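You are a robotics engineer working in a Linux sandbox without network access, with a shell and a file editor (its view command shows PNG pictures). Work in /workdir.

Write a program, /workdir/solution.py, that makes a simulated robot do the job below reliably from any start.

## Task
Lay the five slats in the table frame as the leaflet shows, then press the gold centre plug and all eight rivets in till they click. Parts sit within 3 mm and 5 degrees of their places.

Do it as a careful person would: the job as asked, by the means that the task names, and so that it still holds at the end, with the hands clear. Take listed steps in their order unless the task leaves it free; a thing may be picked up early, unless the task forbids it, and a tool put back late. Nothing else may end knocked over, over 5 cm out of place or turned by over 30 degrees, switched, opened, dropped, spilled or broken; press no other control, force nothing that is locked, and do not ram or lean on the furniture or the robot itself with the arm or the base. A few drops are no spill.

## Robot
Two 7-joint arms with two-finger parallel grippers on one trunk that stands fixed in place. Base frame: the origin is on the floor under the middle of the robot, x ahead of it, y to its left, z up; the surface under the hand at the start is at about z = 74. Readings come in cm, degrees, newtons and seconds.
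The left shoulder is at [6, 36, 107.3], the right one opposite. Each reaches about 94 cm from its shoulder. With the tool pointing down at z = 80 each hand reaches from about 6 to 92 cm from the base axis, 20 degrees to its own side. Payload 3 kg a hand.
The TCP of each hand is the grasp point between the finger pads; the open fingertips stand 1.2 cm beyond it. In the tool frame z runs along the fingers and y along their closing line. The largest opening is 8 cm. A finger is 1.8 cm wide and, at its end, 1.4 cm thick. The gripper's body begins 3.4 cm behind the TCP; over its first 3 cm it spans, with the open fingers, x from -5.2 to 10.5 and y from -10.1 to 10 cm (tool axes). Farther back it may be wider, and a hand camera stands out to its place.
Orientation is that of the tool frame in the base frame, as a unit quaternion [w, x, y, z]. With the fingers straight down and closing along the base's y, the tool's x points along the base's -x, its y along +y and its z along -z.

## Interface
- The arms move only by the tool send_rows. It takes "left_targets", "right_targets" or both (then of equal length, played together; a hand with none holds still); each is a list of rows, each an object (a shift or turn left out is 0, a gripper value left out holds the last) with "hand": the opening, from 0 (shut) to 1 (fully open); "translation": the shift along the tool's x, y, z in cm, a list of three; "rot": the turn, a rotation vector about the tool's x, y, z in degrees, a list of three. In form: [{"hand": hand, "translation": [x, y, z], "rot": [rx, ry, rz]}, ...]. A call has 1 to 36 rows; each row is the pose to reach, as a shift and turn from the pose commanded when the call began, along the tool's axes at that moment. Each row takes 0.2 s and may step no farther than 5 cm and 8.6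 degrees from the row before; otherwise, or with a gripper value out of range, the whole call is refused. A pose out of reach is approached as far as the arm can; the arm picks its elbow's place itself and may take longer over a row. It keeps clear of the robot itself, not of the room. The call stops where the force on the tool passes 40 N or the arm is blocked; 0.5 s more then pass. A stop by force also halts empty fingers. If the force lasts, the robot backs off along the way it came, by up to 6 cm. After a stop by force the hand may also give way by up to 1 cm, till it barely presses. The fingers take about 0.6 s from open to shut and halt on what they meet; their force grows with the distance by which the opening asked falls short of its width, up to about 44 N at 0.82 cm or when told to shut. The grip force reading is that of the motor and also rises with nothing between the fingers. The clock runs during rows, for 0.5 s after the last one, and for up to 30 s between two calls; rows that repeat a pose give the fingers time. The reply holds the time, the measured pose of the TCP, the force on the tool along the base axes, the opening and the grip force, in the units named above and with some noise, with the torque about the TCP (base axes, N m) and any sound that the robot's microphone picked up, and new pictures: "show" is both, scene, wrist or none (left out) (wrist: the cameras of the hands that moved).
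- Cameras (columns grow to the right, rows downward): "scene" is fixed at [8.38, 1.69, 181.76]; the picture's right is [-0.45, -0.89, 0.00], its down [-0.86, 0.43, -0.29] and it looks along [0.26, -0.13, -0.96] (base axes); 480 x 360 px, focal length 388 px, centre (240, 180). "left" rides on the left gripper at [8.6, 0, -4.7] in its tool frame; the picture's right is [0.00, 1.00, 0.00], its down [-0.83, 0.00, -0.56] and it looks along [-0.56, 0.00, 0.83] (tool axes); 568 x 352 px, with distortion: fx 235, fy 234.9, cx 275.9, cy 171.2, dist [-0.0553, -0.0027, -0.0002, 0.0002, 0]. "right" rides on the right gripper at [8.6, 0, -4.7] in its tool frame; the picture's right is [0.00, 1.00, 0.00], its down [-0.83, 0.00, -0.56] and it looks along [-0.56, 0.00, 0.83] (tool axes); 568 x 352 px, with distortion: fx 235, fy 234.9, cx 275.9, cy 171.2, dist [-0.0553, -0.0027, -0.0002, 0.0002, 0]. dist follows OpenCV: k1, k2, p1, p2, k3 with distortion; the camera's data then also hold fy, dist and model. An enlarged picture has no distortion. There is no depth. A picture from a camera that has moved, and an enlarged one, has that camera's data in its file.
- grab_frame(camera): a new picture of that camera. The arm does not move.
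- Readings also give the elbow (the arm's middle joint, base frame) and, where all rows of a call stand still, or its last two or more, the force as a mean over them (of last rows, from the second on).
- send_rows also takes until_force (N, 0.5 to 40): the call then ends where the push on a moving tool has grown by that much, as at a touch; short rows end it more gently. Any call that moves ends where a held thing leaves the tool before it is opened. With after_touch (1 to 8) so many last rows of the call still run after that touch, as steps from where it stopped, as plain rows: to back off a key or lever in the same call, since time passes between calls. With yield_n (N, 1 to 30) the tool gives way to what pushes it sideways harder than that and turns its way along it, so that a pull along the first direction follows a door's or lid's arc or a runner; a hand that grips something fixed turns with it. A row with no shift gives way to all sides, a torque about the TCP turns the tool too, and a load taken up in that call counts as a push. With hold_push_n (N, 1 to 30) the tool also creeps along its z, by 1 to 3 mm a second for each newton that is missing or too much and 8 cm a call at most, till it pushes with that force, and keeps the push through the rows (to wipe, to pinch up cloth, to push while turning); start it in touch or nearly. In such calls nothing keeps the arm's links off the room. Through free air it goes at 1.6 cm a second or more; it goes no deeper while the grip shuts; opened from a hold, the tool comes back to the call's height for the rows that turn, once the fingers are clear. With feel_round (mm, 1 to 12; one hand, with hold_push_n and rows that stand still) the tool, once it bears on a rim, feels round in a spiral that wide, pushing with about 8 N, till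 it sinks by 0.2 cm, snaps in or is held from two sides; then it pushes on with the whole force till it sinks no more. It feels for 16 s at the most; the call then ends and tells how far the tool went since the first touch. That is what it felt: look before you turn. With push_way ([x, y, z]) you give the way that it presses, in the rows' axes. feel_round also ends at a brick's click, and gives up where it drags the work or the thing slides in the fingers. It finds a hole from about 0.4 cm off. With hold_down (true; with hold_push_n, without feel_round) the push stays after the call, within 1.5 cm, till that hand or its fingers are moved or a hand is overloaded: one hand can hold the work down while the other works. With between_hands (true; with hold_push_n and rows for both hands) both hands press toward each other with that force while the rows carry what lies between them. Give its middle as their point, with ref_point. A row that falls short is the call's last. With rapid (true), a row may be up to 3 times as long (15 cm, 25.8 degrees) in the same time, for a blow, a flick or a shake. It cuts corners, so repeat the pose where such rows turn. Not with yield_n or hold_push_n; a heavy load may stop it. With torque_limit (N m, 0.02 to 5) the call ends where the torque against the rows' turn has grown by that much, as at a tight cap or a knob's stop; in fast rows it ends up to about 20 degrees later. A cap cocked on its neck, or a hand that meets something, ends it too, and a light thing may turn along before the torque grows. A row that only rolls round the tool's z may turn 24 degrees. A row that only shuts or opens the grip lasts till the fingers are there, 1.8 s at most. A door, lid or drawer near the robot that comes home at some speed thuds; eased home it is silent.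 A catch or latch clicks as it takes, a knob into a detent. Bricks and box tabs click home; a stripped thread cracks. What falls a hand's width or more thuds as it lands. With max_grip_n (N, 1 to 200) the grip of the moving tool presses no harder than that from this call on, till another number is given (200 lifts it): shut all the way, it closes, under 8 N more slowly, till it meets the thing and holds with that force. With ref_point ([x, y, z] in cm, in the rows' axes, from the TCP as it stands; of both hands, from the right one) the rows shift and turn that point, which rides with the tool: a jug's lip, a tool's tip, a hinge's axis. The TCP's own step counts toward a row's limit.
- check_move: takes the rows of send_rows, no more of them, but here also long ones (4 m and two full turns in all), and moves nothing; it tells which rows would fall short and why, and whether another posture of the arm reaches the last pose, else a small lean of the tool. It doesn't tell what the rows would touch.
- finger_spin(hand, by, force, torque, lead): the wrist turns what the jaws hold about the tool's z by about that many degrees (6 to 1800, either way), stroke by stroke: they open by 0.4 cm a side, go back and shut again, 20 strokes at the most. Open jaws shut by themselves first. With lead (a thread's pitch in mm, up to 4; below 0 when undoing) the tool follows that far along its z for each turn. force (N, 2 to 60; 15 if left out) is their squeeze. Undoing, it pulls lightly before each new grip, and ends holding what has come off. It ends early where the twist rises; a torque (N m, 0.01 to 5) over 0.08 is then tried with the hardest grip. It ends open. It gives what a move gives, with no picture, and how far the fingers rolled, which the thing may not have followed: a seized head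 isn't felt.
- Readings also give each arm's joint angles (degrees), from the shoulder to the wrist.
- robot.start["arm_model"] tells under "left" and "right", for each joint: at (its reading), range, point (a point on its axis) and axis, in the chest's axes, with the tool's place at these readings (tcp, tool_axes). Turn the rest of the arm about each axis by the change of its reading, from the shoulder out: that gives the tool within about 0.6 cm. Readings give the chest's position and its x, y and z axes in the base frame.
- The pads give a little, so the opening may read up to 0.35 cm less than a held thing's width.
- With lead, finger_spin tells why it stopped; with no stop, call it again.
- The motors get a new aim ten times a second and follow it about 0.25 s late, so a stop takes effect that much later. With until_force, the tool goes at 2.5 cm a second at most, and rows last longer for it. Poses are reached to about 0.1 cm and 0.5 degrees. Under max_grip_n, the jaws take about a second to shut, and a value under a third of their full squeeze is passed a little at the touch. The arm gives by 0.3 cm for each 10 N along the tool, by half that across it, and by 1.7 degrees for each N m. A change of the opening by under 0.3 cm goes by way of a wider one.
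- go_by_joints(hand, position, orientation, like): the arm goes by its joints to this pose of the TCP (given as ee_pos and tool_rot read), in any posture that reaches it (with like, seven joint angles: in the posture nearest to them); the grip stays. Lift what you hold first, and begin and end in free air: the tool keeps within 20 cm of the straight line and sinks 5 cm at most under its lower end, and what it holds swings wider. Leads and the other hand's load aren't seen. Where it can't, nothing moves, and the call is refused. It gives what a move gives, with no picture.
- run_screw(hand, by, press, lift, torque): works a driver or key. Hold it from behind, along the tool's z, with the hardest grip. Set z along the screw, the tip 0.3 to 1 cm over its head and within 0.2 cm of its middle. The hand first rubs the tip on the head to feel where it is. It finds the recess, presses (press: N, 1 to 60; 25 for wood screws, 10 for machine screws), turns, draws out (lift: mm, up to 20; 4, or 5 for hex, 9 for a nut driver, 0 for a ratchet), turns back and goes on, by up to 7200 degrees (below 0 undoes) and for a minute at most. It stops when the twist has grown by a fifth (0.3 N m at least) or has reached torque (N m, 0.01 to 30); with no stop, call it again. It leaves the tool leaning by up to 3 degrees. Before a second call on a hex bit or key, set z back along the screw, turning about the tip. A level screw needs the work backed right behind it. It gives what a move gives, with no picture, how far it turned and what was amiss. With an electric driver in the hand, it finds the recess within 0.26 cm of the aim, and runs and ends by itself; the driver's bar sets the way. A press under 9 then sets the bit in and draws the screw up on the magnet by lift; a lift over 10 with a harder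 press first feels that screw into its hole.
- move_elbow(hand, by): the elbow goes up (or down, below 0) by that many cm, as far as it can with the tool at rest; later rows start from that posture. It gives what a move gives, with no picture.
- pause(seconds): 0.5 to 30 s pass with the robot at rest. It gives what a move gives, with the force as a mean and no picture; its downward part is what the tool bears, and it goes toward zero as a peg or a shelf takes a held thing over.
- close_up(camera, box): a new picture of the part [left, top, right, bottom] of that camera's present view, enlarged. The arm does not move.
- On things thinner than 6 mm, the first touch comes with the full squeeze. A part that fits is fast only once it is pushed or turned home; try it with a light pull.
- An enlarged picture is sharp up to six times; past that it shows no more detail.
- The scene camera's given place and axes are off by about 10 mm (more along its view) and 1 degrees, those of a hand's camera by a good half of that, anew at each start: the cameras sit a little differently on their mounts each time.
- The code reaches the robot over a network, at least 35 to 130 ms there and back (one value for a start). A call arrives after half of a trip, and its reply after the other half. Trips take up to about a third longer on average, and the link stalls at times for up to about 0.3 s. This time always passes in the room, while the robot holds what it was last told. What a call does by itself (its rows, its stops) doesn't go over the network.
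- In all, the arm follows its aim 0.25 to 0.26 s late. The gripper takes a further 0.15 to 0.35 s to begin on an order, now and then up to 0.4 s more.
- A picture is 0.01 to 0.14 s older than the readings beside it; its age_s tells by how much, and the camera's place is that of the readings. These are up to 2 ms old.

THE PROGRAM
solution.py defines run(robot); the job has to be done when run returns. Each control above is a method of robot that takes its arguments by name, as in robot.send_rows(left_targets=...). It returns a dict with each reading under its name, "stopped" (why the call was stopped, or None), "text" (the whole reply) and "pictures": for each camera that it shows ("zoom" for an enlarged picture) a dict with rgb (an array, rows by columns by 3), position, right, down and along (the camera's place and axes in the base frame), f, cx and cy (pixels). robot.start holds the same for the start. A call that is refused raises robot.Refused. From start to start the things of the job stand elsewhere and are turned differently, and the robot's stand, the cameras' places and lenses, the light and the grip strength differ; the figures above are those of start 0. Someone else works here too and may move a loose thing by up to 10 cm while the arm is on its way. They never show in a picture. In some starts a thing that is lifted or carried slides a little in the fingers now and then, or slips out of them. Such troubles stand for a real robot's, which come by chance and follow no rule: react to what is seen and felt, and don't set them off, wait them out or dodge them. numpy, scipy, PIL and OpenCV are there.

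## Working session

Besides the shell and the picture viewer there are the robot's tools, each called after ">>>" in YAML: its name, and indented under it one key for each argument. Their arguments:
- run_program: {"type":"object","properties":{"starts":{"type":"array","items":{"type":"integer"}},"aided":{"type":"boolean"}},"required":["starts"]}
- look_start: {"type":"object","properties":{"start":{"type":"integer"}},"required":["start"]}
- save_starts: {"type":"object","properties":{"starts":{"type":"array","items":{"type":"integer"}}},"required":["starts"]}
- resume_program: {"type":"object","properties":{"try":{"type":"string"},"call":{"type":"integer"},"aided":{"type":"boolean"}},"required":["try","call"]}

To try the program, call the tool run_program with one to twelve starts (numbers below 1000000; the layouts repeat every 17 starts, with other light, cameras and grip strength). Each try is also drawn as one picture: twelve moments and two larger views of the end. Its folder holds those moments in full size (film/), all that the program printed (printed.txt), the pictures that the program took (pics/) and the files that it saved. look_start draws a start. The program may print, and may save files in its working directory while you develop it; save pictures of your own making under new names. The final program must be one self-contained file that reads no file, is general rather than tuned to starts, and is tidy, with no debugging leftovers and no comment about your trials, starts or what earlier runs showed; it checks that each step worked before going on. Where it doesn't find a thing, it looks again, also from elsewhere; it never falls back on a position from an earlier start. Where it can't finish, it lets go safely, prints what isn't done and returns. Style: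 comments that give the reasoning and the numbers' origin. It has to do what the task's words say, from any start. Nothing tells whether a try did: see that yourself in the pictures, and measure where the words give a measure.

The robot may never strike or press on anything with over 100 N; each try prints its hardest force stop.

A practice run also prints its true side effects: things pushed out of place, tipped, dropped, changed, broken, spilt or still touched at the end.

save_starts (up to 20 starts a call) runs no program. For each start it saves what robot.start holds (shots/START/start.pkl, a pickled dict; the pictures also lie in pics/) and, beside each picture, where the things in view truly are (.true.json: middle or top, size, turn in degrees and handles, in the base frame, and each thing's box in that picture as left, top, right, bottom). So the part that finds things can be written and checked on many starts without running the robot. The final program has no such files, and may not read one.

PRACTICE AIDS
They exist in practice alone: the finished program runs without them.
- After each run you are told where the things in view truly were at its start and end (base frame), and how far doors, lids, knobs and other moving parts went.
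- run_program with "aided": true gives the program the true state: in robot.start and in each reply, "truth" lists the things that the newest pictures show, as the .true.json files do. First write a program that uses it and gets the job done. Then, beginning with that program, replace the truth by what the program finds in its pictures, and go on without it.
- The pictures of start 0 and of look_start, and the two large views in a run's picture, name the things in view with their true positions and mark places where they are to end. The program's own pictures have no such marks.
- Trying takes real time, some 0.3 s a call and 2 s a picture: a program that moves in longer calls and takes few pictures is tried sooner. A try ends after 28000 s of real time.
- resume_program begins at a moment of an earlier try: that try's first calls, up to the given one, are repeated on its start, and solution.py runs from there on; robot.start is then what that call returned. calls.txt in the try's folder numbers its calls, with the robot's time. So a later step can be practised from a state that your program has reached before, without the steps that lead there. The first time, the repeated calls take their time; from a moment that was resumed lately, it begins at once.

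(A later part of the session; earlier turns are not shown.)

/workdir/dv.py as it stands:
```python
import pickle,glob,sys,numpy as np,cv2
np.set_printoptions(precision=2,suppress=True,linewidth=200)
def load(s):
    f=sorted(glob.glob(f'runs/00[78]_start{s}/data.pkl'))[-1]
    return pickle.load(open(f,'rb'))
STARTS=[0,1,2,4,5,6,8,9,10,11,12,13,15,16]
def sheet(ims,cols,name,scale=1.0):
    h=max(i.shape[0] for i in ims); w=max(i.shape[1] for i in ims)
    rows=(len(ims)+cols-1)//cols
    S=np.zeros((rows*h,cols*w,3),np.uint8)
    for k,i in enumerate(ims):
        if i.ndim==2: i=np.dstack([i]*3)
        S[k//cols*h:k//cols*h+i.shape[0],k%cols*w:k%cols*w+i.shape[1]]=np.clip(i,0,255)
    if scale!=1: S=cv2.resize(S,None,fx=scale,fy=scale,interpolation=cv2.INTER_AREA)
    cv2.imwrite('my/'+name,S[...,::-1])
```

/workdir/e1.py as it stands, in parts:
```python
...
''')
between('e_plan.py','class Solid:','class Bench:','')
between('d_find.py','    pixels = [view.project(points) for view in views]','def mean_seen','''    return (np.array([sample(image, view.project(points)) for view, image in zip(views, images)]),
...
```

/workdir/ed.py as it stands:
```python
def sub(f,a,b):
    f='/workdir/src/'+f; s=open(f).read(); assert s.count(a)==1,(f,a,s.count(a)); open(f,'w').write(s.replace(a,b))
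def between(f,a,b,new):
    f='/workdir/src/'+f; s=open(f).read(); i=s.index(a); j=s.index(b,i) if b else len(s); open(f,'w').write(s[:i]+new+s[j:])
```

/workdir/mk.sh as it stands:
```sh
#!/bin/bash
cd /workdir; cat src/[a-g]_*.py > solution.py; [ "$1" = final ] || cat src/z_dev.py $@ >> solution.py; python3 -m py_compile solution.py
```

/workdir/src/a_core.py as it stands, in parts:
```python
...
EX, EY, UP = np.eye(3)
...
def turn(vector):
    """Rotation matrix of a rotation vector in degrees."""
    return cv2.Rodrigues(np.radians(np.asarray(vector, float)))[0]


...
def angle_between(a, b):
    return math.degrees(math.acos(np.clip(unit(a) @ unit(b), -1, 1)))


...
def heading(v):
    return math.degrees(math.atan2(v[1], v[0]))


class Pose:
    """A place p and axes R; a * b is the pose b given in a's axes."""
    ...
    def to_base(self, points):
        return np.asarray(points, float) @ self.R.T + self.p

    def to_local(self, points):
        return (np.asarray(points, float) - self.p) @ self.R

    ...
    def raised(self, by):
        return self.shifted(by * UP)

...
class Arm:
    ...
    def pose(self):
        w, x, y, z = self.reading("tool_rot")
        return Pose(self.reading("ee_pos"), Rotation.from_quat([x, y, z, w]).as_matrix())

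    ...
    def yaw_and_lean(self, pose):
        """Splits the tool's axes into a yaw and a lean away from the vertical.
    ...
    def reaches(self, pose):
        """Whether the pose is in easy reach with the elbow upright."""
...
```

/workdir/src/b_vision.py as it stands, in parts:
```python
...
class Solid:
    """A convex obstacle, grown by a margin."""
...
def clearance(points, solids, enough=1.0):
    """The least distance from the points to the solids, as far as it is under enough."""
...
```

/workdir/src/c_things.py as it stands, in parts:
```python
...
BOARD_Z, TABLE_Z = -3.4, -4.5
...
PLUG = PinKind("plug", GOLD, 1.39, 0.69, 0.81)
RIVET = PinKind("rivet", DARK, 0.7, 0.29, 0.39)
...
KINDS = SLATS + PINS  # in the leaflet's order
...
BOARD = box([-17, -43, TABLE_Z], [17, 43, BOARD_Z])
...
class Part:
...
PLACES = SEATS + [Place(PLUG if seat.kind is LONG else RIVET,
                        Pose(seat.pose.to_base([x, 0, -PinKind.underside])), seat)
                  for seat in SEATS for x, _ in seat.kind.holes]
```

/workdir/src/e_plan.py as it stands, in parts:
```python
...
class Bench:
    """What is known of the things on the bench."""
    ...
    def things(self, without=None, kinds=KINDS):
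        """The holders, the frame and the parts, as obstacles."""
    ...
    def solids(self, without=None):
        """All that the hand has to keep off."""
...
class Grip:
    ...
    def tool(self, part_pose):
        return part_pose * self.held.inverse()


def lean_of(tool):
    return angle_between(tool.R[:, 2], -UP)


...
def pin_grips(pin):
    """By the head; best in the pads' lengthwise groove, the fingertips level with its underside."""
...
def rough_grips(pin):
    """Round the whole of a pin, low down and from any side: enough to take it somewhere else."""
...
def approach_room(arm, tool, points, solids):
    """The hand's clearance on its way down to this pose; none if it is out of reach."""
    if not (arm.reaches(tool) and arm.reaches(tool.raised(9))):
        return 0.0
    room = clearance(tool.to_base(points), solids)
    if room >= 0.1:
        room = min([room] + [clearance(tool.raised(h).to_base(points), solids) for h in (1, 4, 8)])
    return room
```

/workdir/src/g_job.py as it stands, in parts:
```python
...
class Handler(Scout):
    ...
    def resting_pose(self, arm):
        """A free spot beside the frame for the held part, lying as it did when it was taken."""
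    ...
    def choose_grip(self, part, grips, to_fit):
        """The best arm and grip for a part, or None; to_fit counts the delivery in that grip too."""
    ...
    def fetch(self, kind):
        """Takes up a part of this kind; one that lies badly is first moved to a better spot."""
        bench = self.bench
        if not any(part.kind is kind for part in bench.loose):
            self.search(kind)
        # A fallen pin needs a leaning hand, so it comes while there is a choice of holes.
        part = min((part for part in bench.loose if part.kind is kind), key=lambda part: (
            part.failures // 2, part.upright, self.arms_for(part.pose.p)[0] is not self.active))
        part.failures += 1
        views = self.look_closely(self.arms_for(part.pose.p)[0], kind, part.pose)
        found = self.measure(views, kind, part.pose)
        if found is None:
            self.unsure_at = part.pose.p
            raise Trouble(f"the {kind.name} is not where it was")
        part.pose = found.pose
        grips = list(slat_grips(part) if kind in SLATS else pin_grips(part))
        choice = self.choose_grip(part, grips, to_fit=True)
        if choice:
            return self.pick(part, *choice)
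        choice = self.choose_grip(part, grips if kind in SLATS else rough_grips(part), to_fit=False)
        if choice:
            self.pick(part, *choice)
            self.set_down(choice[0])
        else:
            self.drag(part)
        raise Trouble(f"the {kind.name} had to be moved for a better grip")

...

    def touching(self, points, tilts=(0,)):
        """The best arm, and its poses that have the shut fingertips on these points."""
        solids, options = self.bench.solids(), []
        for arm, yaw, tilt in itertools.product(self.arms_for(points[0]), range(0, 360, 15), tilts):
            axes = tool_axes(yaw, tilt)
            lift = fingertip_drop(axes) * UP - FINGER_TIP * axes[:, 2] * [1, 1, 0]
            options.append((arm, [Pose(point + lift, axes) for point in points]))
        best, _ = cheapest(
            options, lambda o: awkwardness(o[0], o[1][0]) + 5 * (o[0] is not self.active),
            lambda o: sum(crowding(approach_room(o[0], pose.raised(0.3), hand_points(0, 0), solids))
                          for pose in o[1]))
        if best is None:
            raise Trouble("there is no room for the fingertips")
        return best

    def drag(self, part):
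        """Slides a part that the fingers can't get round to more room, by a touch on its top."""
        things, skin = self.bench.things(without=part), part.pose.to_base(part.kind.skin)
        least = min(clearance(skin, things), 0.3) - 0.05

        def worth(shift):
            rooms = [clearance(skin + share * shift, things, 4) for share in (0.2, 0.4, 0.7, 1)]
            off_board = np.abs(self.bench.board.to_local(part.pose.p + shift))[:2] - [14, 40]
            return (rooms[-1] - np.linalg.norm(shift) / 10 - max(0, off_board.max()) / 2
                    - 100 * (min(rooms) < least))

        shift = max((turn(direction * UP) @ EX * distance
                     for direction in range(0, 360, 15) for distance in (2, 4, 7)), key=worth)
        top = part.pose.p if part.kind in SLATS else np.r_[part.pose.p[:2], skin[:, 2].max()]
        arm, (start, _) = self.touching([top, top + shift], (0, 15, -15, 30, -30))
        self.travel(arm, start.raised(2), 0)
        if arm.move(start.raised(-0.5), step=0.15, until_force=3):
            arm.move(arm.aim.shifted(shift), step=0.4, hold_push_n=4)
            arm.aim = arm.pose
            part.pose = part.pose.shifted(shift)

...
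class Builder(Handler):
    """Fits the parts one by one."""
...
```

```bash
        """The part may have slid or swung in the fingers; only the pads' faces fix it."""
        held, kind = arm.held, arm.held.kind
        # A stand-in with the tool's axes lets the leeway be given along those.
        local = Pose(R=held.pose.R)
        shapes = [Shape(s.mix, local.to_base(s.corners), s.solid, s.spacing) for s in kind.shapes]
        leeway, swung = ([0.2, 0.1, 0.3, 1, 4, 0], 12) if kind in PINS else ([0.7, 0.1, 0.3, 1, 3, 1], 3)

        def doubt(start):  # slides are common, swings are rare
            return np.linalg.norm(np.multiply(start, [0.04, 0.04, swung / 100]))

        # Short searches from many starts: a long one could catch an edge behind the part.
        best, most = None, -math.inf
        for x, z, pitch in sorted(itertools.product(range(-2, 3), range(3), range(-2, 3)), key=doubt):
            if most > 0.95 - doubt((x, z, pitch)):
                break
            start = (view.tool * Pose(held.pose.p)).nudged([0.35 * x, 0, 0.3 * z, 0, swung * pitch, 0])
            fit = Fit([view], start, shapes, leeway, 0.2)
            if fit.evenness() - doubt((x, z, pitch)) > most:
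                best, most = fit, fit.evenness() - doubt((x, z, pitch))
        if best.evenness() < 0.5:
            raise Trouble(f"the {kind.name} can't be made out in the fingers")
        held.pose = view.tool.inverse() * best.pose * local


# ---------------------------------------------------------------- the job

STEM = PinKind.underside - PinKind.tip  # a pin this far over its place has its tip on the slat
MOST_TROUBLES = 12  # with one step


def must_hold(arm):
    if not arm.holds(arm.held.kind):
        raise Trouble(f"the {arm.held.kind.name} is no longer square in the fingers")


class Builder(Handler):
    """Fits the parts one by one."""

    def hover(self, arm, height, area):
        """Brings the held part to this height over a free place and pictures both.

        Returns the place, the part's pose when let go, in the frame's axes, and
        the view with the held part hidden.
        """
        for _ in range(3):
            must_hold(arm)
            goal, _ = self.delivery(arm, arm.held, self.bench.solids())
            if goal is None:
                raise Trouble(f"the {arm.held.kind.name} can't be fitted in this grip")
            _, release, place = goal
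            target = self.bench.frame.to_base(place.pose.p)
            tool = Pose(target + height * UP, release.R) * arm.held.pose.inverse()
            if place.slat:
                tool = self.clear_of_hole(arm, tool, target + PinKind.underside * UP)
            self.travel(arm, tool)
            must_hold(arm)
            before = arm.held.pose
            view = arm.picture(np.r_[around(tool.to_base(before.p), area), around(target, area)])
            self.measure_held(arm, view)
            if np.linalg.norm(turn_vector(before.R.T @ arm.held.pose.R)) < 5:
                return (place, self.bench.frame.inverse() * release,
                        view.without(map(view.tool.to_base, arm.held.pieces)))
        raise Trouble(f"the {arm.held.kind.name} keeps swinging in the fingers")

    @staticmethod
    def clear_of_hole(arm, tool, hole):
        """The tool's pose, drawn back toward its camera till the held pin doesn't cover the hole."""
        rim = hole + circle(arm.held.kind.hole_radius, 0)
        cover = [Solid(piece, 0.4) for piece in arm.held.pieces + finger_solids(arm.gap)]
        for distance in np.arange(0, 6.1, 0.5):
            pose = tool.shifted(distance * unit(tool.R[:, 0] * [1, 1, 0]))
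            if not screened(arm.mount.p, pose.to_local(rim), cover).any():
                break
        return pose

    # ---- slats

    def lay_slat(self, arm):
        bench, kind = self.bench, arm.held.kind
        place, release, view = self.hover(arm, 2.6, [15, 20, 4])
        self.track_frame([view])
        if self.frame_lost:
            raise Trouble("the table frame is not where it was")
        seat = Pose(place.pose.p, release.R)
        tool = bench.frame * seat * arm.held.pose.inverse()
        # A finger is all but as thick as the gap between two slats, so its tip stays
        # above the neighbour, and the slat settles between the spacers when let go.
        tips = tool.p[2] - fingertip_drop(tool.R)
        floor = bench.frame.p[2] + (kind.thickness if bench.fitted else 0.6)
        tool = tool.raised(max(0.0, floor + 0.1 - tips))
        arm.settle_at(tool.raised(0.8))
        arm.move(tool, step=0.15, until_force=4)
        must_hold(arm)
        self.let_go(arm, 0.5)
        # It counts as loose till it is seen to lie in its seat.
        slat = arm.taken
        slat.pose = bench.frame * seat
        bench.loose.append(slat)
        views = self.look_closely(arm, kind, slat.pose)
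        found = self.measure(views, kind, slat.pose)
        if found is None:
            self.unsure_at = slat.pose.p
            raise Trouble(f"the {kind.name} is not where it was laid")
        slat.pose = found.pose
        self.track_frame(views)
        lies = bench.frame.inverse() * slat.pose
        off = (lies.to_base(kind.top) - seat.to_base(kind.top))[[4, 13]]  # the middles of both ends
        if (np.abs(off) > [0.35, 0.25, 0.3]).any():
            raise Trouble(f"the {kind.name} does not lie in its seat")
        bench.loose.remove(slat)
        level = Pose(np.r_[lies.p[:2], seat.p[2]], turn(heading(lies.R[:, 0]) * UP))
        bench.fitted[place] = Part(kind, level)

    # ---- pins

    def find_hole(self, view, place):
        """The middle of the slat's hole over a pin's place, in the frame's axes.

        Pressing shifts the loose frame a little; the hole shows by how much.
        """
        bench, slat = self.bench, self.bench.fitted[place.slat]
        holes = slat.pose.to_base([[x, 0, 0] for x, _ in slat.kind.holes])
        number = np.linalg.norm(holes - place.pose.p, axis=1).argmin()
        pose = bench.frame * slat.pose
        fit = Fit([view.without(pieces_of(bench.fitted_parts(PINS)))], pose,
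                  [slat.kind.shapes[0], slat.kind.shapes[1 + number]], [0.4, 0.3, 0, 0, 0, 0], 0.4)
        self.frame_lost = fit.share(fit.shape == 1) < 0.5
        if self.frame_lost:
            raise Trouble(f"the hole in the {slat.kind.name} is not where it was")
        bench.frame = bench.frame.shifted(fit.pose.p - pose.p)
        return holes[number]

    def set_pin(self, arm):
        bench, kind = self.bench, arm.held.kind
        place, release, view = self.hover(arm, STEM + 2.6, [1.5, 2.5, 1.5])
        hole, rail_hole, seated = self.find_hole(view, place), place.pose.p, place.pose.p[2]
        heard = len(self.robot.sounds)

        def tool_at(point, height):
            return bench.frame * Pose([*point[:2], seated + height], release.R) * arm.held.pose.inverse()

        # One picture tells least along the line of sight, so a miss is sought that way.
        toward_camera = bench.frame.R.T @ unit(arm.pose.R[:, 0] * [1, 1, 0])
        for offset in (0, 0.2, -0.2, 0.4, -0.4):
            point = hole + offset * toward_camera
            arm.settle_at(tool_at(point, STEM + 0.4), within=0.08)
            arm.move(tool_at(point, STEM - 0.9), step=0.12, until_force=4)
            must_hold(arm)
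            if arm.pose.p[2] < tool_at(point, STEM - 0.5).p[2]:
                break
        else:
            raise Trouble(f"the {kind.name} does not go into the slat")
        # If the two holes differ, the stem now draws the slat's over the rail's.
        rail_hole = rail_hole + (point - hole) / 2
        for offset in (0, 0.2, -0.2, 0.35, -0.35):
            point = rail_hole + offset * EX
            arm.move(tool_at(point, 1.1), step=0.15, rest=0)
            if not arm.move(tool_at(point, release.p[2] - seated), step=0.1, until_force=4):
                break
            if arm.pose.p[2] < tool_at(point, 0.58).p[2]:  # 0.7 would be on top of the rail
                break
        else:
            raise Trouble(f"the {kind.name} does not go into the rail")
        must_hold(arm)
        self.let_go(arm, 0.8)
        slat = bench.fitted[place.slat]
        slat.pose.p[0] = np.clip(slat.pose.p[0], -0.1, 0.1)  # the stem's play in the holes
        bench.fitted[place] = Part(kind, place.pose)
        self.press(place, heard)

    def press(self, place, heard):
        """Presses a pin's head with the shut fingertips till it clicks.

        The barb passes at under 6 N. With no click since so many sounds were
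        heard, the pin counts as loose again unless it is seen to be home.
        """
        top = self.bench.frame.to_base(place.pose.p + PinKind.top * UP)
        arm, (tool,) = self.touching([top + 0.8 * UP])
        self.travel(arm, tool.raised(1.7), 0)
        arm.settle_at(tool.raised(0.3))
        for force in (6, 10, 16, 25):
            arm.move(tool.raised(-1.0 - force / 25), step=0.08, until_force=force)  # 10 N bend the arm 0.3 cm
            arm.move(tool.raised(-0.2), step=0.3, rest=0)
            if "snap" in self.robot.sounds[heard:]:
                return
        if not self.is_home(self.look_closely(arm, place.kind, Pose(top)), place):
            del self.bench.fitted[place]
            self.unsure_at = top
            raise Trouble(f"the {place.kind.name} did not click home")

    def is_home(self, views, place):
        """Whether a pin's head lies on its slat; resting on its barb it stands 0.45 cm higher."""
        pose = self.bench.frame * place.pose
        views = [view.behind(self.bench.screens()) for view in views]
        fit = Fit(views, pose, place.kind.shapes[:1], [0.3, 0.3, 0.5, 0, 0, 0], 0.5)
        return fit.share() > 0.5 and (np.abs(fit.pose.p - pose.p) < [0.3, 0.3, 0.2]).all()

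    def inspect(self):
        """Looks the finished top over, and presses again where a pin doesn't look home."""
        bench = self.bench
        views = self.look(self.active, bench.frame.to_base(box([-9, -14, 1], [9, 14, 3])), [
            (bench.frame.p, sight(direction, 35), 27) for direction in (45, -45)])
        self.track_frame(views)
        if self.frame_lost:
            raise Trouble("the slats are not where they were")
        for place in PLACES:
            if place.slat and place in bench.fitted and not self.is_home(views, place):
                self.press(place, len(self.robot.sounds))

    # ---- the whole

    def recover(self):
        """After a trouble: lifts the hand clear and makes sure of what is in doubt."""
        arm = self.active
        arm.move(no_lower_than(arm.aim, self.bench.board.p[2] + CARRY_Z), step=0.8)
        if arm.held and arm.empty:
            arm.held, self.unsure_at = None, arm.pose.p
        elif arm.held:
            arm.held.failures += 1
            if arm.held.kind in SLATS or arm.held.failures > 2 or not arm.holds(arm.held.kind):
                self.set_down(arm)
        if self.frame_lost:
            self.find_frame_again(arm)
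        if self.unsure_at is not None:
            self.scan_round(self.unsure_at)
            self.unsure_at = None

    def persist(self, step, *arguments):
        """Runs a step, again and again if it meets trouble."""
        for self.troubles in range(MOST_TROUBLES):
            try:
                if self.troubles and self.bench:
                    self.recover()
                return step(*arguments)
            except Trouble as trouble:
                print("trying again:", trouble)
                last = trouble
        raise last

    def fit_next(self, kind):
        if not self.active.held:
            self.fetch(kind)
        (self.lay_slat if kind in SLATS else self.set_pin)(self.active)

    def build(self):
        self.persist(self.find_bench)
        for arm in self.robot.arms:
            self.persist(self.calibrate_camera, arm)
            self.persist(self.scan_side, arm)
        for _ in range(3):
            for kind in KINDS:
                while self.bench.free_places(kind):
                    self.persist(self.fit_next, kind)
            self.persist(self.inspect)
            if len(self.bench.fitted) == len(PLACES):
                return

    def withdraw(self):
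        """Puts down what is still held and takes the hand away from the work."""
        if self.active and self.active.held:
            self.set_down(self.active)
        self.park()

    def undone(self):
        fitted = self.bench.fitted if self.bench else {}
        return [place.kind.name for place in PLACES if place not in fitted]


def run(robot):
    builder = Builder(robot)
    for step in (builder.build, lambda: builder.persist(builder.withdraw)):
        try:
            step()
        except Trouble as trouble:
            print("gave up:", trouble)
    undone = builder.undone()
    print("not done: " + ", ".join(undone) if undone else "done: all slats laid, all pins home")
E
python3 - <<'E'
from ed import *
sub('a_core.py','''        self.held = None  # the part in the fingers; its pose is in the tool frame
''','''        self.held = None  # the part in the fingers; its pose is in the tool frame
        self.taken = None  # the same part, as it lay before
''')
sub('c_things.py','''        self.failures = 0
''','''        self.failures = 0
        self.doubted = False  # the last look before gripping it failed
''')
sub('z_dev.py',"set_down recover inspect'","set_down recover inspect drag resting_pose is_home'")
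E
./mk.sh && cat t19.py | head -40; ls my/*.pkl | head -30
```

```text
from off import *
import time
class C:
    def __init__(s,st): s.start=st
def true_parts(s):
    import json
    try: d=load(s); T=d['truth']
    except Exception:
        T={}
        for f in glob.glob(f'shots/{s}/pics/*.true.json'):
            j=json.load(open(f)); j=j if isinstance(j,list) else j.get('things',j)
            for t in j: T[t['name'],round(t['centre'][0]),round(t['centre'][1])]=t
        T=list(T.values())
    return T
for s in STARTS:
    st=pickle.load(open(f'shots/{s}/start.pkl','rb')); R=Robot(C(st))
    d,arms,V=calibrated(s); F=arms['left'].F; B=Bench(F)
    B.leaflet=find_leaflet([v for v in V if v.tag=='survey' and v.arm.side=='left'],F)
    for t in d['truth']:
        vs=[v for v in V if v.tag=='%s %.1f %.1f'%(t['name'],*t['centre'][:2])]; c=np.array(t['centre'])
        if 'slat' in t['name']:
            kind=[k for k in SLATS if k.name[:4]==t['name'][:4]][0]; p=Pose(c+.7*UP,turn((t['yaw']-90)*UP))
            if t['tilt']: p=fit_slat(vs,kind,p,1)[0]
            B.loose.append(Part(kind,p))
        elif 'rivet' in t['name'] or 'plug' in t['name']:
            kind=RIVET if 'rivet' in t['name'] else PLUG
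            p=Pose(c+UP) if not t['tilt'] else min(find_pins(vs,kind,ground_grid(c-3,c+3,74,.15),.15,np.arange(.7,4.3,.3),most=3),key=lambda p:np.linalg.norm(p.pose.p-c)).pose
            B.loose.append(Part(kind,p))
    pickle.dump((F.p,F.R,B.leaflet.p,B.leaflet.R,[(p.kind.name,p.pose.p,p.pose.R) for p in B.loose]),open(f'my/scene{s}.pkl','wb'))
    out=[]
    for part in sorted(B.loose,key=lambda p:(SLATS+[PLUG,RIVET]).index(p.kind)):
        arm=R.left if F.to_local(part.pose.p)[1]>0 else R.right; t0=time.time()
        solids=B.solids(part); grips=slat_grips(part.kind) if part.kind in SLATS else pin_grips(part)
        g,c=cheapest(grips,lambda g:g.cost+awkwardness(arm,g.tool(part.pose)),lambda g:approach_cost(arm,g.tool(part.pose),hand_points(part.kind.width-.2,g.opening),solids))
        if g is None or c>1.5:
            out.append('%s %s %s t%.1f'%(part.kind.name[:5],F.to_local(part.pose.p).round(1).tolist(),'NONE' if g is None else 'c%.1f held %s pitch %.0f lean %.0f yaw %.0f open %.1f room %.2f'%(c,g.held.p.round(2).tolist(),np.degrees(np.arctan2(-g.held.R[0,2],-g.held.R[2,2])),lean_of(g.tool(part.pose)),arm.yaw_and_lean(g.tool(part.pose))[0],g.opening,clearance(g.tool(part.pose).to_base(hand_points(part.kind.width-.2,g.opening)),solids)),time.time()-t0))
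        B.loose.remove(part)
    for o in out: print(s,o)
my/cal.pkl
my/scene0.pkl
my/scene1.pkl
my/scene10.pkl
my/scene11.pkl
my/scene12.pkl
my/scene13.pkl
my/scene15.pkl
my/scene16.pkl
my/scene2.pkl
my/scene4.pkl
my/scene5.pkl
my/scene6.pkl
my/scene8.pkl
my/scene9.pkl
```

```bash
cd /workdir && python3 - <<'E'
from ed import *
sub('g_job.py','''        part.pose = found.pose
        grips =''','''        part.doubted &= np.linalg.norm(found.pose.p - part.pose.p) < 0.2  # it was a false alarm
        part.pose = found.pose
        grips =''')
sub('g_job.py','def touching(self, points, tilts=(0,)):','def touching(self, points, tilts=(0,), without=None):')
sub('g_job.py','solids, options = self.bench.solids(), []','solids, options = self.bench.solids(without), []')
sub('g_job.py','(0, 15, -15, 30, -30))','(0, 15, -15, 30, -30), part)')
E
./mk.sh; nproc; cat > t21.py <<'E'
"""offline: lying pin anywhere, one hole left"""
from off import *
import time,sys
from multiprocessing import Pool
class C:
    def __init__(s,st): s.start=st
def scene(s):
    b=Builder(C(pickle.load(open(f'shots/{s}/start.pkl','rb')))); fp,fR,lp,lR,parts=pickle.load(open(f'my/scene{s}.pkl','rb'))
    b.bench=Bench(Pose(fp,fR)); b.bench.leaflet=Pose(lp,lR); b.active=b.robot.left
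    b.bench.loose=[Part([k for k in KINDS if k.name==n][0],Pose(p,R)) for n,p,R in parts]
    return b
def lying(kind,board,x,y,yaw):
    R=turn(yaw*UP)@turn((79 if kind is RIVET else 71.5)*EY)
    ground=BOARD_Z if abs(x)<16 and abs(y)<42 else TABLE_Z
    return Part(kind,Pose(board.to_base([x,y,ground-(kind.corners@R[2]).min()]),R))
def desc(b,part,ch):
    arm,g=ch; t=g.tool(part.pose)
    return '%s pitch %.0f lean %.0f yaw %.0f'%(arm.side[0],np.degrees(np.arctan2(-g.held.R[0,2],-g.held.R[2,2])),lean_of(t),arm.yaw_and_lean(t)[0])
def case(n):
    rng=np.random.default_rng(n); s=[0,1,2,4,5,6,8,9,10,11,12,13,15,16][n%14]; b=scene(s); B=b.bench; B.loose=[]
    kind=PLUG if n%5==0 else RIVET
    free=[p for p in PLACES if p.kind is kind][rng.integers(8 if kind is RIVET else 1)]
    for p in PLACES:
        if p is not free and (kind is RIVET or p.kind in SLATS): B.fitted[p]=Part(p.kind,p.pose)
    while 1:
        part=lying(kind,B.board,rng.uniform(-16,16),rng.uniform(-45,45),rng.uniform(0,360))
        if clearance(part.pose.to_base(kind.corners),B.things()+[Solid(B.board.to_base(BOARD),-.05)])>0.0: break
    B.loose=[part]; out='%d s%d %s hole %s at %s h%.0f:'%(n,s,kind.name,free.pose.p[:2].tolist(),B.board.to_local(part.pose.p)[:2].round().tolist(),heading(part.pose.R[:,2])); t0=time.time()
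    for k in range(3):
        b.troubles=k
        ch=b.choose_grip(part,list(pin_grips(part)),True)
        if ch: out+=' DIRECT '+desc(b,part,ch); break
        ch=b.choose_grip(part,rough_grips(part),False)
        if not ch: out+=' NOGRIP'; break
        arm,g=ch; B.loose=[]; arm.held=Part(kind,g.held); arm.taken=part; b.active=arm
        part.pose=b.resting_pose(arm); arm.held=None; B.loose=[part]
        out+=' rough(%.0f)->%s h%.0f'%(angle_between(g.tool(part.pose).R[:,1],part.pose.R[:,2]),B.board.to_local(part.pose.p)[:2].round().tolist(),heading(part.pose.R[:,2]))
    return out+' t%.0f'%(time.time()-t0)
if __name__=='__main__':
    with Pool(int(sys.argv[3])) as p:
        for o in p.imap(case,range(int(sys.argv[1]),int(sys.argv[2]))): print(o,flush=True)
E
OMP_NUM_THREADS=1 timeout 560 python3 t21.py 0 28 $(nproc)
```

```text
2
0 s0 plug hole [0.0, 0.0] at [4.0, -21.0] h15: DIRECT r pitch 35 lean 38 yaw 22 t25
1 s1 rivet hole [-5.2, -5.499999999999999] at [14.0, -32.0] h-18: DIRECT r pitch 55 lean 24 yaw -18 t22
2 s2 rivet hole [5.2, -11.0] at [-6.0, 28.0] h33: DIRECT l pitch 35 lean 44 yaw 33 t20
3 s4 rivet hole [5.2, -11.0] at [-8.0, 27.0] h-150: DIRECT l pitch 30 lean 49 yaw -150 t12
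4 s5 rivet hole [5.2, 11.0] at [-10.0, 33.0] h-164: DIRECT l pitch 30 lean 49 yaw -164 t11
5 s6 plug hole [0.0, 0.0] at [10.0, 28.0] h-174: DIRECT l pitch 25 lean 46 yaw -174 t5
6 s8 rivet hole [-5.2, -5.499999999999999] at [16.0, 12.0] h-117: rough(112)->[8.0, 26.0] h-177 DIRECT l pitch 30 lean 49 yaw -177 t44
7 s9 rivet hole [-5.2, -11.0] at [13.0, 25.0] h81: DIRECT l pitch 35 lean 44 yaw 81 t9
8 s10 rivet hole [5.2, 11.0] at [16.0, -16.0] h-76: rough(162)->[-0.0, -26.0] h-1 DIRECT r pitch 35 lean 44 yaw -1 t39
9 s11 rivet hole [-5.2, -5.499999999999999] at [-6.0, 18.0] h108: DIRECT l pitch 30 lean 49 yaw 108 t22
10 s12 plug hole [0.0, 0.0] at [15.0, -26.0] h-62: DIRECT r pitch 25 lean 47 yaw -62 t15
11 s13 rivet hole [5.2, 5.5] at [-11.0, 39.0] h25: DIRECT l pitch 50 lean 29 yaw 25 t15
12 s15 rivet hole [-5.2, 11.0] at [14.0, -28.0] h65: DIRECT r pitch -85 lean 13 yaw -114 t55
13 s16 rivet hole [-5.2, -11.0] at [11.0, 28.0] h94: DIRECT l pitch 35 lean 44 yaw 94 t32
14 s0 rivet hole [5.2, 5.5] at [-4.0, 18.0] h-50: rough(165)->[-0.0, 26.0] h175 DIRECT l pitch 30 lean 49 yaw -185 t44
15 s1 plug hole [0.0, 0.0] at [6.0, 28.0] h124: DIRECT l pitch 25 lean 47 yaw 124 t12
16 s2 rivet hole [-5.2, 11.0] at [11.0, -41.0] h-71: DIRECT r pitch 35 lean 44 yaw -71 t29
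17 s4 rivet hole [5.2, 11.0] at [4.0, 21.0] h6: DIRECT l pitch -75 lean 4 yaw -174 t13
18 s5 rivet hole [-5.2, -11.0] at [7.0, -20.0] h30: DIRECT r pitch -80 lean 1 yaw 210 t11
19 s6 rivet hole [-5.2, 11.0] at [14.0, -20.0] h22: DIRECT r pitch -80 lean 1 yaw 202 t28
20 s8 plug hole [0.0, 0.0] at [-6.0, -38.0] h19: rough(19)->[0.0, -23.0] h4 DIRECT r pitch 30 lean 42 yaw 12 t27
21 s9 rivet hole [5.2, -5.500000000000001] at [3.0, 19.0] h32: DIRECT l pitch 35 lean 44 yaw 32 t16
22 s10 rivet hole [5.2, -11.0] at [-1.0, 44.0] h-53: rough(126)->[0.0, 26.0] h-173 DIRECT l pitch 35 lean 44 yaw -173 t32
23 s11 rivet hole [-5.2, 5.5] at [5.0, 32.0] h73: DIRECT l pitch 50 lean 29 yaw 73 t30
24 s12 rivet hole [-5.2, -5.499999999999999] at [-13.0, 22.0] h-65: DIRECT l pitch 35 lean 44 yaw -65 t20
25 s13 plug hole [0.0, 0.0] at [-11.0, -45.0] h78: DIRECT r pitch 35 lean 36 yaw 78 t15
26 s15 rivet hole [5.2, -11.0] at [-8.0, -39.0] h-103: DIRECT r pitch 45 lean 34 yaw -103 t15
27 s16 rivet hole [-5.2, 5.5] at [14.0, 26.0] h4: DIRECT l pitch 55 lean 24 yaw 4 t25
```

```bash
cd /workdir && python3 - <<'E'
from ed import *
sub('e_plan.py','''    if not (arm.reaches(tool) and arm.reaches(tool.raised(9))):''','''    if lean_of(tool) > 56 or not (arm.reaches(tool) and arm.reaches(tool.raised(9))):''')
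E
./mk.sh
```

```text
(no output)
```

>>> run_program:
  starts: [0,1,6,3,5,7,9,13]
  aided: true

```text
start 0: the program ran to its end; ended at 1059 s after 602 calls; force stops 0; side effects: none; picture: runs/015_start0/film.png
truly, at the start (base frame, cm): long teak slat middle [46.0, 12.2, 75.8], turned -90.0 degrees; middling teak slat middle [46.0, 19.2, 75.8], turned 90.0 degrees; middling teak slat middle [46.0, -28.2, 75.8], turned -90.0 degrees; short teak slat middle [46.0, 26.2, 75.8], turned 90.0 degrees; short teak slat middle [53.4, -34.5, 75.8], turned 94.0 degrees; black push rivet middle [46.7, 39.1, 75.5], turned 43.0 degrees; black push rivet middle [40.5, 36.1, 75.5], turned -97.0 degrees; black push rivet middle [53.1, 36.1, 75.5], turned -168.0 degrees; black push rivet middle [42.6, -49.6, 76.6], turned -180.0 degrees; black push rivet middle [62.4, -26.4, 76.6], turned -19.0 degrees; black push rivet middle [56.9, -42.5, 76.6], turned -175.0 degrees; black push rivet middle [41.4, -55.4, 75.5], turned 125.0 degrees; gold centre plug middle [29.3, -38.1, 76.6], turned 131.0 degrees; table leaflet middle [77.3, -1.9, 87.3], turned -84.0 degrees; side table frame middle [46.0, -8.0, 77.1], turned -90.0 degrees; table job board middle [46.0, -8.0, 75.7], turned -90.0 degrees
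truly, at the end (base frame, cm): long teak slat middle [46.0, -8.0, 79.2], turned -90.0 degrees; middling teak slat middle [46.0, -2.5, 79.2], turned 90.0 degrees; middling teak slat middle [46.0, -13.5, 79.2], turned -90.0 degrees; short teak slat middle [46.1, 3.0, 79.2], turned 90.0 degrees; short teak slat middle [46.0, -19.0, 79.2], turned -90.0 degrees; black push rivet middle [51.2, 3.0, 79.3], turned -26.0 degrees; black push rivet middle [51.2, -2.5, 79.3], turned 42.0 degrees; black push rivet middle [40.8, -2.5, 79.3], turned 173.0 degrees; black push rivet middle [40.8, 3.0, 79.3], turned 101.0 degrees; black push rivet middle [40.8, -19.0, 79.3], turned -172.0 degrees; black push rivet middle [51.2, -19.0, 79.3], turned -19.0 degrees; black push rivet middle [40.8, -13.5, 79.3], turned -174.0 degrees; black push rivet middle [51.2, -13.5, 79.3], turned 117.0 degrees; gold centre plug middle [46.0, -8.0, 79.3], turned -34.0 degrees
trying again: stopped in row 2 (right hand): the held thing left the tool
done: all slats laid, all pins home
pictures 97 calls 505 snaps 9 other sounds []

start 1: the program ran to its end; ended at 1962 s after 853 calls; force stops 0; side effects: none; picture: runs/015_start1/film.png
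truly, at the start (base frame, cm): long teak slat middle [61.0, 27.2, 75.8], turned -90.0 degrees; middling teak slat middle [61.0, 34.2, 75.8], turned 90.0 degrees; middling teak slat middle [61.0, -13.2, 75.8], turned -90.0 degrees; short teak slat middle [61.0, 41.2, 75.8], turned 90.0 degrees; short teak slat middle [61.0, -20.2, 75.8], turned -90.0 degrees; black push rivet middle [62.1, 56.1, 75.5], turned 149.0 degrees; black push rivet middle [50.4, 55.6, 75.5], turned -55.0 degrees; black push rivet middle [56.4, 56.1, 75.5], turned 2.0 degrees; black push rivet middle [61.3, 51.9, 75.5], turned -64.0 degrees; black push rivet middle [56.1, -38.7, 75.5], turned -80.0 degrees; black push rivet middle [62.5, -36.6, 75.5], turned 110.0 degrees; black push rivet middle [45.6, -22.4, 76.6], turned -76.0 degrees; black push rivet middle [52.8, -37.8, 75.5], turned 30.0 degrees; gold centre plug middle [62.3, -30.5, 76.7], turned 76.0 degrees; side table frame middle [61.0, 7.0, 77.1], turned -90.0 degrees; table job board middle [61.0, 7.0, 75.7], turned -90.0 degrees
truly, at the end (base frame, cm): long teak slat middle [61.0, 7.0, 79.2], turned -90.0 degrees; middling teak slat middle [61.0, 12.6, 79.2], turned 90.0 degrees; middling teak slat middle [61.0, 1.5, 79.2], turned -90.0 degrees; short teak slat middle [61.0, 18.0, 79.2], turned 90.0 degrees; short teak slat middle [61.1, -4.0, 79.2], turned -90.0 degrees; black push rivet middle [55.8, 12.5, 79.3], turned 89.0 degrees; black push rivet middle [66.2, 18.0, 79.3], turned -25.0 degrees; black push rivet middle [55.8, 18.0, 79.3], turned -55.0 degrees; black push rivet middle [55.8, 1.5, 79.3], turned -138.0 degrees; black push rivet middle [66.2, 12.5, 79.3], turned -82.0 degrees; black push rivet middle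 [55.8, -4.0, 79.3], turned -38.0 degrees; black push rivet middle [66.2, -4.0, 79.3], turned -76.0 degrees; black push rivet middle [66.2, 1.5, 79.3], turned 30.0 degrees; gold centre plug middle [61.0, 7.0, 79.3], turned 79.0 degrees
trying again: the table frame is not where it was
trying again: no plug is to be found
trying again: the plug is no longer square in the fingers
trying again: no plug is to be found
trying again: no plug is to be found
trying again: no plug is to be found
trying again: the plug does not go into the slat
trying again: stopped in row 8 (right hand): the held thing left the tool
done: all slats laid, all pins home
pictures 192 calls 661 snaps 9 other sounds []

start 6: the program ran to its end; ended at 1116 s after 584 calls; force stops 1, the hardest at 40 N; side effects: none; picture: runs/015_start6/film.png
truly, at the start (base frame, cm): long teak slat middle [56.0, 17.2, 75.8], turned -90.0 degrees; middling teak slat middle [56.0, 24.2, 75.8], turned 90.0 degrees; middling teak slat middle [56.0, -23.2, 75.8], turned -90.0 degrees; short teak slat middle [53.1, 31.9, 75.8], turned 90.0 degrees; short teak slat middle [56.0, -30.2, 75.8], turned -90.0 degrees; black push rivet middle [46.5, 46.6, 75.5], turned -133.0 degrees; black push rivet middle [44.4, 42.0, 75.5], turned 161.0 degrees; black push rivet middle [70.1, 39.2, 76.6], turned 114.0 degrees; black push rivet middle [69.9, 32.9, 76.6], turned 21.0 degrees; black push rivet middle [69.0, -40.2, 76.6], turned -124.0 degrees; black push rivet middle [52.5, -47.2, 75.5], turned -101.0 degrees; black push rivet middle [44.0, -41.4, 76.6], turned -152.0 degrees; black push rivet middle [39.5, -25.3, 76.6], turned 27.0 degrees; gold centre plug middle [82.7, -34.7, 75.1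], turned 86.0 degrees; side table frame middle [56.0, -3.0, 77.1], turned -90.0 degrees; table leaflet middle [87.4, -3.9, 87.3], turned -87.0 degrees
truly, at the end (base frame, cm): long teak slat middle [56.0, -3.0, 79.2], turned -90.0 degrees; middling teak slat middle [56.0, 2.5, 79.2], turned 90.0 degrees; middling teak slat middle [56.0, -8.4, 79.2], turned -90.0 degrees; short teak slat middle [56.0, 8.0, 79.2], turned 90.0 degrees; short teak slat middle [56.0, -14.0, 79.2], turned -90.0 degrees; black push rivet middle [50.8, 8.0, 79.3], turned -88.0 degrees; black push rivet middle [50.8, 2.5, 79.3], turned 161.0 degrees; black push rivet middle [61.2, 8.0, 79.3], turned 114.0 degrees; black push rivet middle [50.8, -8.5, 79.3], turned 20.0 degrees; black push rivet middle [50.8, -14.0, 79.3], turned -124.0 degrees; black push rivet middle [61.2, -8.5, 79.3], turned -101.0 degrees; black push rivet middle [61.2, -14.0, 79.3], turned -152.0 degrees; black push rivet middle [61.2, 2.5, 79.3], turned 27.0 degrees; gold centre plug middle [56.0, -3.0, 79.3], turned -108.0 degrees
trying again: the middling slat is not where it was
trying again: the middling slat is not where it was
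trying again: the short slat had to be moved for a better grip
trying again: the short slat is not where it was
trying again: the short slat had to be moved for a better grip
done: all slats laid, all pins home
pictures 110 calls 474 snaps 9 other sounds []

start 3: the program ran to its end; ended at 1029 s after 581 calls; force stops 0; side effects: none; picture: runs/015_start3/film.png
truly, at the start (base frame, cm): long teak slat middle [51.0, 17.2, 75.8], turned -90.0 degrees; middling teak slat middle [51.0, 24.2, 75.8], turned 90.0 degrees; middling teak slat middle [51.0, -23.2, 75.8], turned -90.0 degrees; short teak slat middle [51.0, 31.2, 75.8], turned 90.0 degrees; short teak slat middle [51.0, -30.2, 75.8], turned -90.0 degrees; black push rivet middle [46.2, 46.2, 75.5], turned -42.0 degrees; black push rivet middle [62.1, 39.1, 76.6], turned 85.0 degrees; black push rivet middle [37.3, 36.0, 76.6], turned -119.0 degrees; black push rivet middle [41.0, 35.4, 76.6], turned 85.0 degrees; black push rivet middle [57.2, -43.4, 76.6], turned 62.0 degrees; black push rivet middle [40.6, -46.9, 75.5], turned -178.0 degrees; black push rivet middle [62.8, -38.7, 76.6], turned 166.0 degrees; black push rivet middle [36.1, -35.8, 76.6], turned -152.0 degrees; gold centre plug middle [56.4, -47.7, 75.5], turned 8.0 degrees; side table frame middle [51.0, -3.0, 77.1], turned -90.0 degrees; table leaflet middle [79.7, -8.7, 87.3], turned -89.0 degrees
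truly, at the end (base frame, cm): long teak slat middle [50.9, -3.0, 79.2], turned -90.0 degrees; middling teak slat middle [51.1, 2.5, 79.2], turned 90.0 degrees; middling teak slat middle [51.0, -8.5, 79.2], turned -90.0 degrees; short teak slat middle [51.0, 8.0, 79.2], turned 90.0 degrees; short teak slat middle [51.0, -14.0, 79.2], turned -90.0 degrees; black push rivet middle [45.8, 8.0, 79.3], turned 4.0 degrees; black push rivet middle [45.8, 2.5, 79.3], turned 85.0 degrees; black push rivet middle [56.2, 8.0, 79.3], turned -119.0 degrees; black push rivet middle [45.8, -8.5, 79.3], turned 55.0 degrees; black push rivet middle [56.2, 2.5, 79.3], turned 63.0 degrees; black push rivet middle [45.8, -14.0, 79.3], turned -178.0 degrees; black push rivet middle [56.2, -14.0, 79.3], turned 166.0 degrees; black push rivet middle [56.2, -8.5, 79.3], turned -153.0 degrees; gold centre plug middle [51.0, -3.0, 79.3], turned -22.0 degrees
trying again: the table frame is not where it was
trying again: the table frame is not where it was
done: all slats laid, all pins home
pictures 101 calls 480 snaps 9 other sounds []

start 5: the program ran to its end; ended at 949 s after 508 calls; force stops 0; side effects: none; picture: runs/015_start5/film.png
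truly, at the start (base frame, cm): long teak slat middle [66.0, 22.2, 75.8], turned -90.0 degrees; middling teak slat middle [66.0, 29.2, 75.8], turned 90.0 degrees; middling teak slat middle [66.0, -18.2, 75.8], turned -90.0 degrees; short teak slat middle [60.5, 50.1, 75.1], turned 73.0 degrees; short teak slat middle [66.0, -25.2, 75.8], turned -90.0 degrees; black push rivet middle [82.1, 29.2, 76.6], turned 157.0 degrees; black push rivet middle [50.1, 42.2, 76.6], turned -162.0 degrees; black push rivet middle [67.7, 36.2, 76.6], turned -105.0 degrees; black push rivet middle [81.0, 40.5, 76.6], turned -144.0 degrees; black push rivet middle [62.2, -46.9, 75.5], turned -118.0 degrees; black push rivet middle [68.0, -45.0, 75.5], turned -40.0 degrees; black push rivet middle [63.3, -39.7, 76.6], turned 176.0 degrees; black push rivet middle [77.5, -39.6, 76.6], turned -168.0 degrees; gold centre plug middle [57.2, -42.6, 75.5], turned 50.0 degrees; side table frame middle [66.0, 2.0, 77.1], turned -90.0 degrees; table job board middle [66.0, 2.0, 75.7], turned -90.0 degrees
truly, at the end (base frame, cm): long teak slat middle [65.9, 2.1, 79.2], turned -90.0 degrees; middling teak slat middle [66.0, 7.5, 79.2], turned 90.0 degrees; middling teak slat middle [66.0, -3.4, 79.2], turned -90.0 degrees; short teak slat middle [66.0, 13.0, 79.2], turned 90.0 degrees; short teak slat middle [66.0, -9.0, 79.2], turned -90.0 degrees; black push rivet middle [82.1, 29.2, 76.6], turned 157.0 degrees; black push rivet middle [50.1, 42.2, 76.6], turned -162.0 degrees; black push rivet middle [67.7, 36.2, 76.6], turned -105.0 degrees; black push rivet middle [81.0, 40.5, 76.6], turned -144.0 degrees; black push rivet middle [71.2, -9.0, 79.3], turned -118.0 degrees; black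 push rivet middle [71.2, -3.5, 79.3], turned -41.0 degrees; black push rivet middle [71.2, 7.5, 79.3], turned 161.0 degrees; black push rivet middle [65.9, -24.0, 76.6], turned 161.0 degrees; gold centre plug middle [66.0, 2.0, 79.3], turned 50.0 degrees
trying again: the rivet is not where it was
trying again: stopped in row 7 (right hand): the held thing left the tool
trying again: the rivet can't be made out in the fingers
trying again: the rivet can't be made out in the fingers
trying again: the rivet can't be made out in the fingers
trying again: the rivet is not where it was
trying again: the rivet can't be made out in the fingers
trying again: the rivet can't be made out in the fingers
trying again: the rivet can't be made out in the fingers
trying again: the rivet is not where it was
trying again: the rivet can't be made out in the fingers
trying again: the rivet can't be made out in the fingers
trying again: the rivet can't be made out in the fingers
trying again: the rivet is not where it was
gave up: the rivet is not where it was
not done: rivet, rivet, rivet, rivet, rivet
pictures 116 calls 392 snaps 4 other sounds []

start 7: the program ran to its end; ended at 889 s after 523 calls; force stops 0; side effects: none; picture: runs/015_start7/film.png
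truly, at the start (base frame, cm): long teak slat middle [56.0, 22.2, 75.8], turned -90.0 degrees; middling teak slat middle [56.0, 29.2, 75.8], turned 90.0 degrees; middling teak slat middle [56.0, -18.2, 75.8], turned -90.0 degrees; short teak slat middle [56.0, 36.2, 75.8], turned 90.0 degrees; short teak slat middle [56.0, -25.2, 75.8], turned -90.0 degrees; black push rivet middle [61.8, 51.2, 75.5], turned -114.0 degrees; black push rivet middle [67.6, 49.6, 75.5], turned -51.0 degrees; black push rivet middle [41.0, 36.5, 76.6], turned 55.0 degrees; black push rivet middle [70.2, 36.6, 76.6], turned 61.0 degrees; black push rivet middle [59.6, -42.0, 75.5], turned 40.0 degrees; black push rivet middle [53.6, -30.0, 76.6], turned 94.0 degrees; black push rivet middle [68.9, -29.0, 76.6], turned 72.0 degrees; black push rivet middle [39.7, -34.3, 76.6], turned -12.0 degrees; gold centre plug middle [46.9, -38.8, 76.6], turned -165.0 degrees; side table frame middle [56.0, 2.0, 77.1], turned -90.0 degrees; table job board middle [56.0, 2.0, 75.7], turned -90.0 degrees
truly, at the end (base frame, cm): long teak slat middle [55.9, 2.0, 79.2], turned -90.0 degrees; middling teak slat middle [56.0, 7.5, 79.2], turned 90.0 degrees; middling teak slat middle [56.1, -3.4, 79.2], turned -90.0 degrees; short teak slat middle [56.0, 13.0, 79.2], turned 90.0 degrees; short teak slat middle [56.0, -9.0, 79.2], turned -90.0 degrees; black push rivet middle [50.8, 13.0, 79.3], turned 164.0 degrees; black push rivet middle [50.8, -3.5, 79.3], turned -43.0 degrees; black push rivet middle [50.8, 7.5, 79.3], turned 55.0 degrees; black push rivet middle [61.2, 13.0, 79.3], turned 56.0 degrees; black push rivet middle [61.2, -3.5, 79.3], turned 40.0 degrees; black push rivet middle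 [61.2, 7.5, 79.3], turned 94.0 degrees; black push rivet middle [50.8, -9.0, 79.3], turned 72.0 degrees; black push rivet middle [61.2, -9.0, 79.3], turned -12.0 degrees; gold centre plug middle [56.0, 2.0, 79.3], turned -166.0 degrees
done: all slats laid, all pins home
pictures 89 calls 434 snaps 9 other sounds []

start 9: the program ran to its end; ended at 1054 s after 586 calls; force stops 0; side effects: none; picture: runs/015_start9/film.png
truly, at the start (base frame, cm): long teak slat middle [61.0, 27.2, 75.8], turned -90.0 degrees; middling teak slat middle [61.0, 34.2, 75.8], turned 90.0 degrees; middling teak slat middle [61.0, -13.2, 75.8], turned -90.0 degrees; short teak slat middle [61.0, 41.2, 75.8], turned 90.0 degrees; short teak slat middle [67.3, -21.3, 75.8], turned 101.0 degrees; black push rivet middle [46.3, 45.4, 76.6], turned -73.0 degrees; black push rivet middle [43.8, 30.4, 75.3], turned -158.0 degrees; black push rivet middle [45.4, 39.2, 76.6], turned 84.0 degrees; black push rivet middle [67.4, 53.3, 75.5], turned 67.0 degrees; black push rivet middle [64.2, -41.5, 75.5], turned 107.0 degrees; black push rivet middle [77.3, -29.1, 76.6], turned 42.0 degrees; black push rivet middle [49.9, -32.7, 76.6], turned 46.0 degrees; black push rivet middle [63.1, -29.4, 76.7], turned 111.0 degrees; gold centre plug middle [45.8, -25.8, 76.6], turned -78.0 degrees; side table frame middle [61.0, 7.0, 77.1], turned -90.0 degrees; table job board middle [61.0, 7.0, 75.7], turned -90.0 degrees
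truly, at the end (base frame, cm): long teak slat middle [61.0, 7.0, 79.2], turned -90.0 degrees; middling teak slat middle [61.1, 12.5, 79.2], turned 90.0 degrees; middling teak slat middle [61.0, 1.5, 79.2], turned -90.0 degrees; short teak slat middle [61.2, 18.0, 79.2], turned 90.0 degrees; short teak slat middle [61.0, -4.0, 79.2], turned -90.0 degrees; black push rivet middle [55.9, 18.0, 79.3], turned -62.0 degrees; black push rivet middle [66.3, 18.0, 79.3], turned -145.0 degrees; black push rivet middle [66.3, 12.5, 79.3], turned 76.0 degrees; black push rivet middle [66.2, 1.5, 79.3], turned 67.0 degrees; black push rivet middle [55.8, -4.0, 79.3], turned 103.0 degrees; black push rivet middle [55.8, 1.5, 79.3], turned 42.0 degrees; black push rivet middle [66.2, -4.0, 79.3], turned 45.0 degrees; black push rivet middle [55.9, 12.5, 79.3], turned -126.0 degrees; gold centre plug middle [61.1, 7.0, 79.3], turned -79.0 degrees
trying again: stopped in row 7 (right hand): the held thing left the tool
done: all slats laid, all pins home
pictures 97 calls 489 snaps 9 other sounds []

start 13: the program ran to its end; ended at 1220 s after 650 calls; force stops 0; side effects: none; picture: runs/015_start13/film.png
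truly, at the start (base frame, cm): long teak slat middle [46.0, 12.2, 75.8], turned -90.0 degrees; middling teak slat middle [46.0, 19.2, 75.8], turned 90.0 degrees; middling teak slat middle [46.0, -28.2, 75.8], turned -90.0 degrees; short teak slat middle [57.3, 40.8, 74.7], turned -90.0 degrees; short teak slat middle [46.0, -35.2, 75.8], turned -90.0 degrees; black push rivet middle [38.5, 37.3, 75.5], turned -4.0 degrees; black push rivet middle [56.6, 29.0, 76.6], turned 132.0 degrees; black push rivet middle [41.3, 25.6, 76.6], turned -109.0 degrees; black push rivet middle [35.3, 40.7, 75.5], turned -91.0 degrees; black push rivet middle [62.2, -33.8, 76.6], turned 106.0 degrees; black push rivet middle [29.5, -39.8, 76.6], turned 24.0 degrees; black push rivet middle [46.5, -54.0, 75.5], turned -178.0 degrees; black push rivet middle [59.1, -34.3, 76.6], turned 168.0 degrees; gold centre plug middle [54.3, -51.8, 75.5], turned -60.0 degrees; side table frame middle [46.0, -8.0, 77.1], turned -90.0 degrees; table job board middle [46.0, -8.0, 75.7], turned -90.0 degrees
truly, at the end (base frame, cm): long teak slat middle [45.9, -8.0, 79.2], turned -90.0 degrees; middling teak slat middle [46.0, -2.5, 79.2], turned 90.0 degrees; middling teak slat middle [46.0, -13.6, 79.2], turned -90.0 degrees; short teak slat middle [46.0, 3.0, 79.2], turned 90.0 degrees; short teak slat middle [46.1, -19.0, 79.2], turned -90.0 degrees; black push rivet middle [51.2, 3.0, 79.3], turned -49.0 degrees; black push rivet middle [51.2, -2.5, 79.3], turned 161.0 degrees; black push rivet middle [40.8, 3.0, 79.3], turned -109.0 degrees; black push rivet middle [40.8, -2.5, 79.3], turned -59.0 degrees; black push rivet middle [51.2, -13.5, 79.3], turned 134.0 degrees; black push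 rivet middle [51.2, -19.0, 79.3], turned -128.0 degrees; black push rivet middle [40.8, -19.0, 79.3], turned 172.0 degrees; black push rivet middle [40.8, -13.5, 79.3], turned 167.0 degrees; gold centre plug middle [46.0, -8.0, 79.3], turned -61.0 degrees
trying again: stopped in row 24 (left hand): the arm was blocked
trying again: stopped in row 3 (right hand): the held thing left the tool
trying again: the rivet is no longer square in the fingers
trying again: the rivet is not where it was
done: all slats laid, all pins home
pictures 114 calls 536 snaps 9 other sounds []
```

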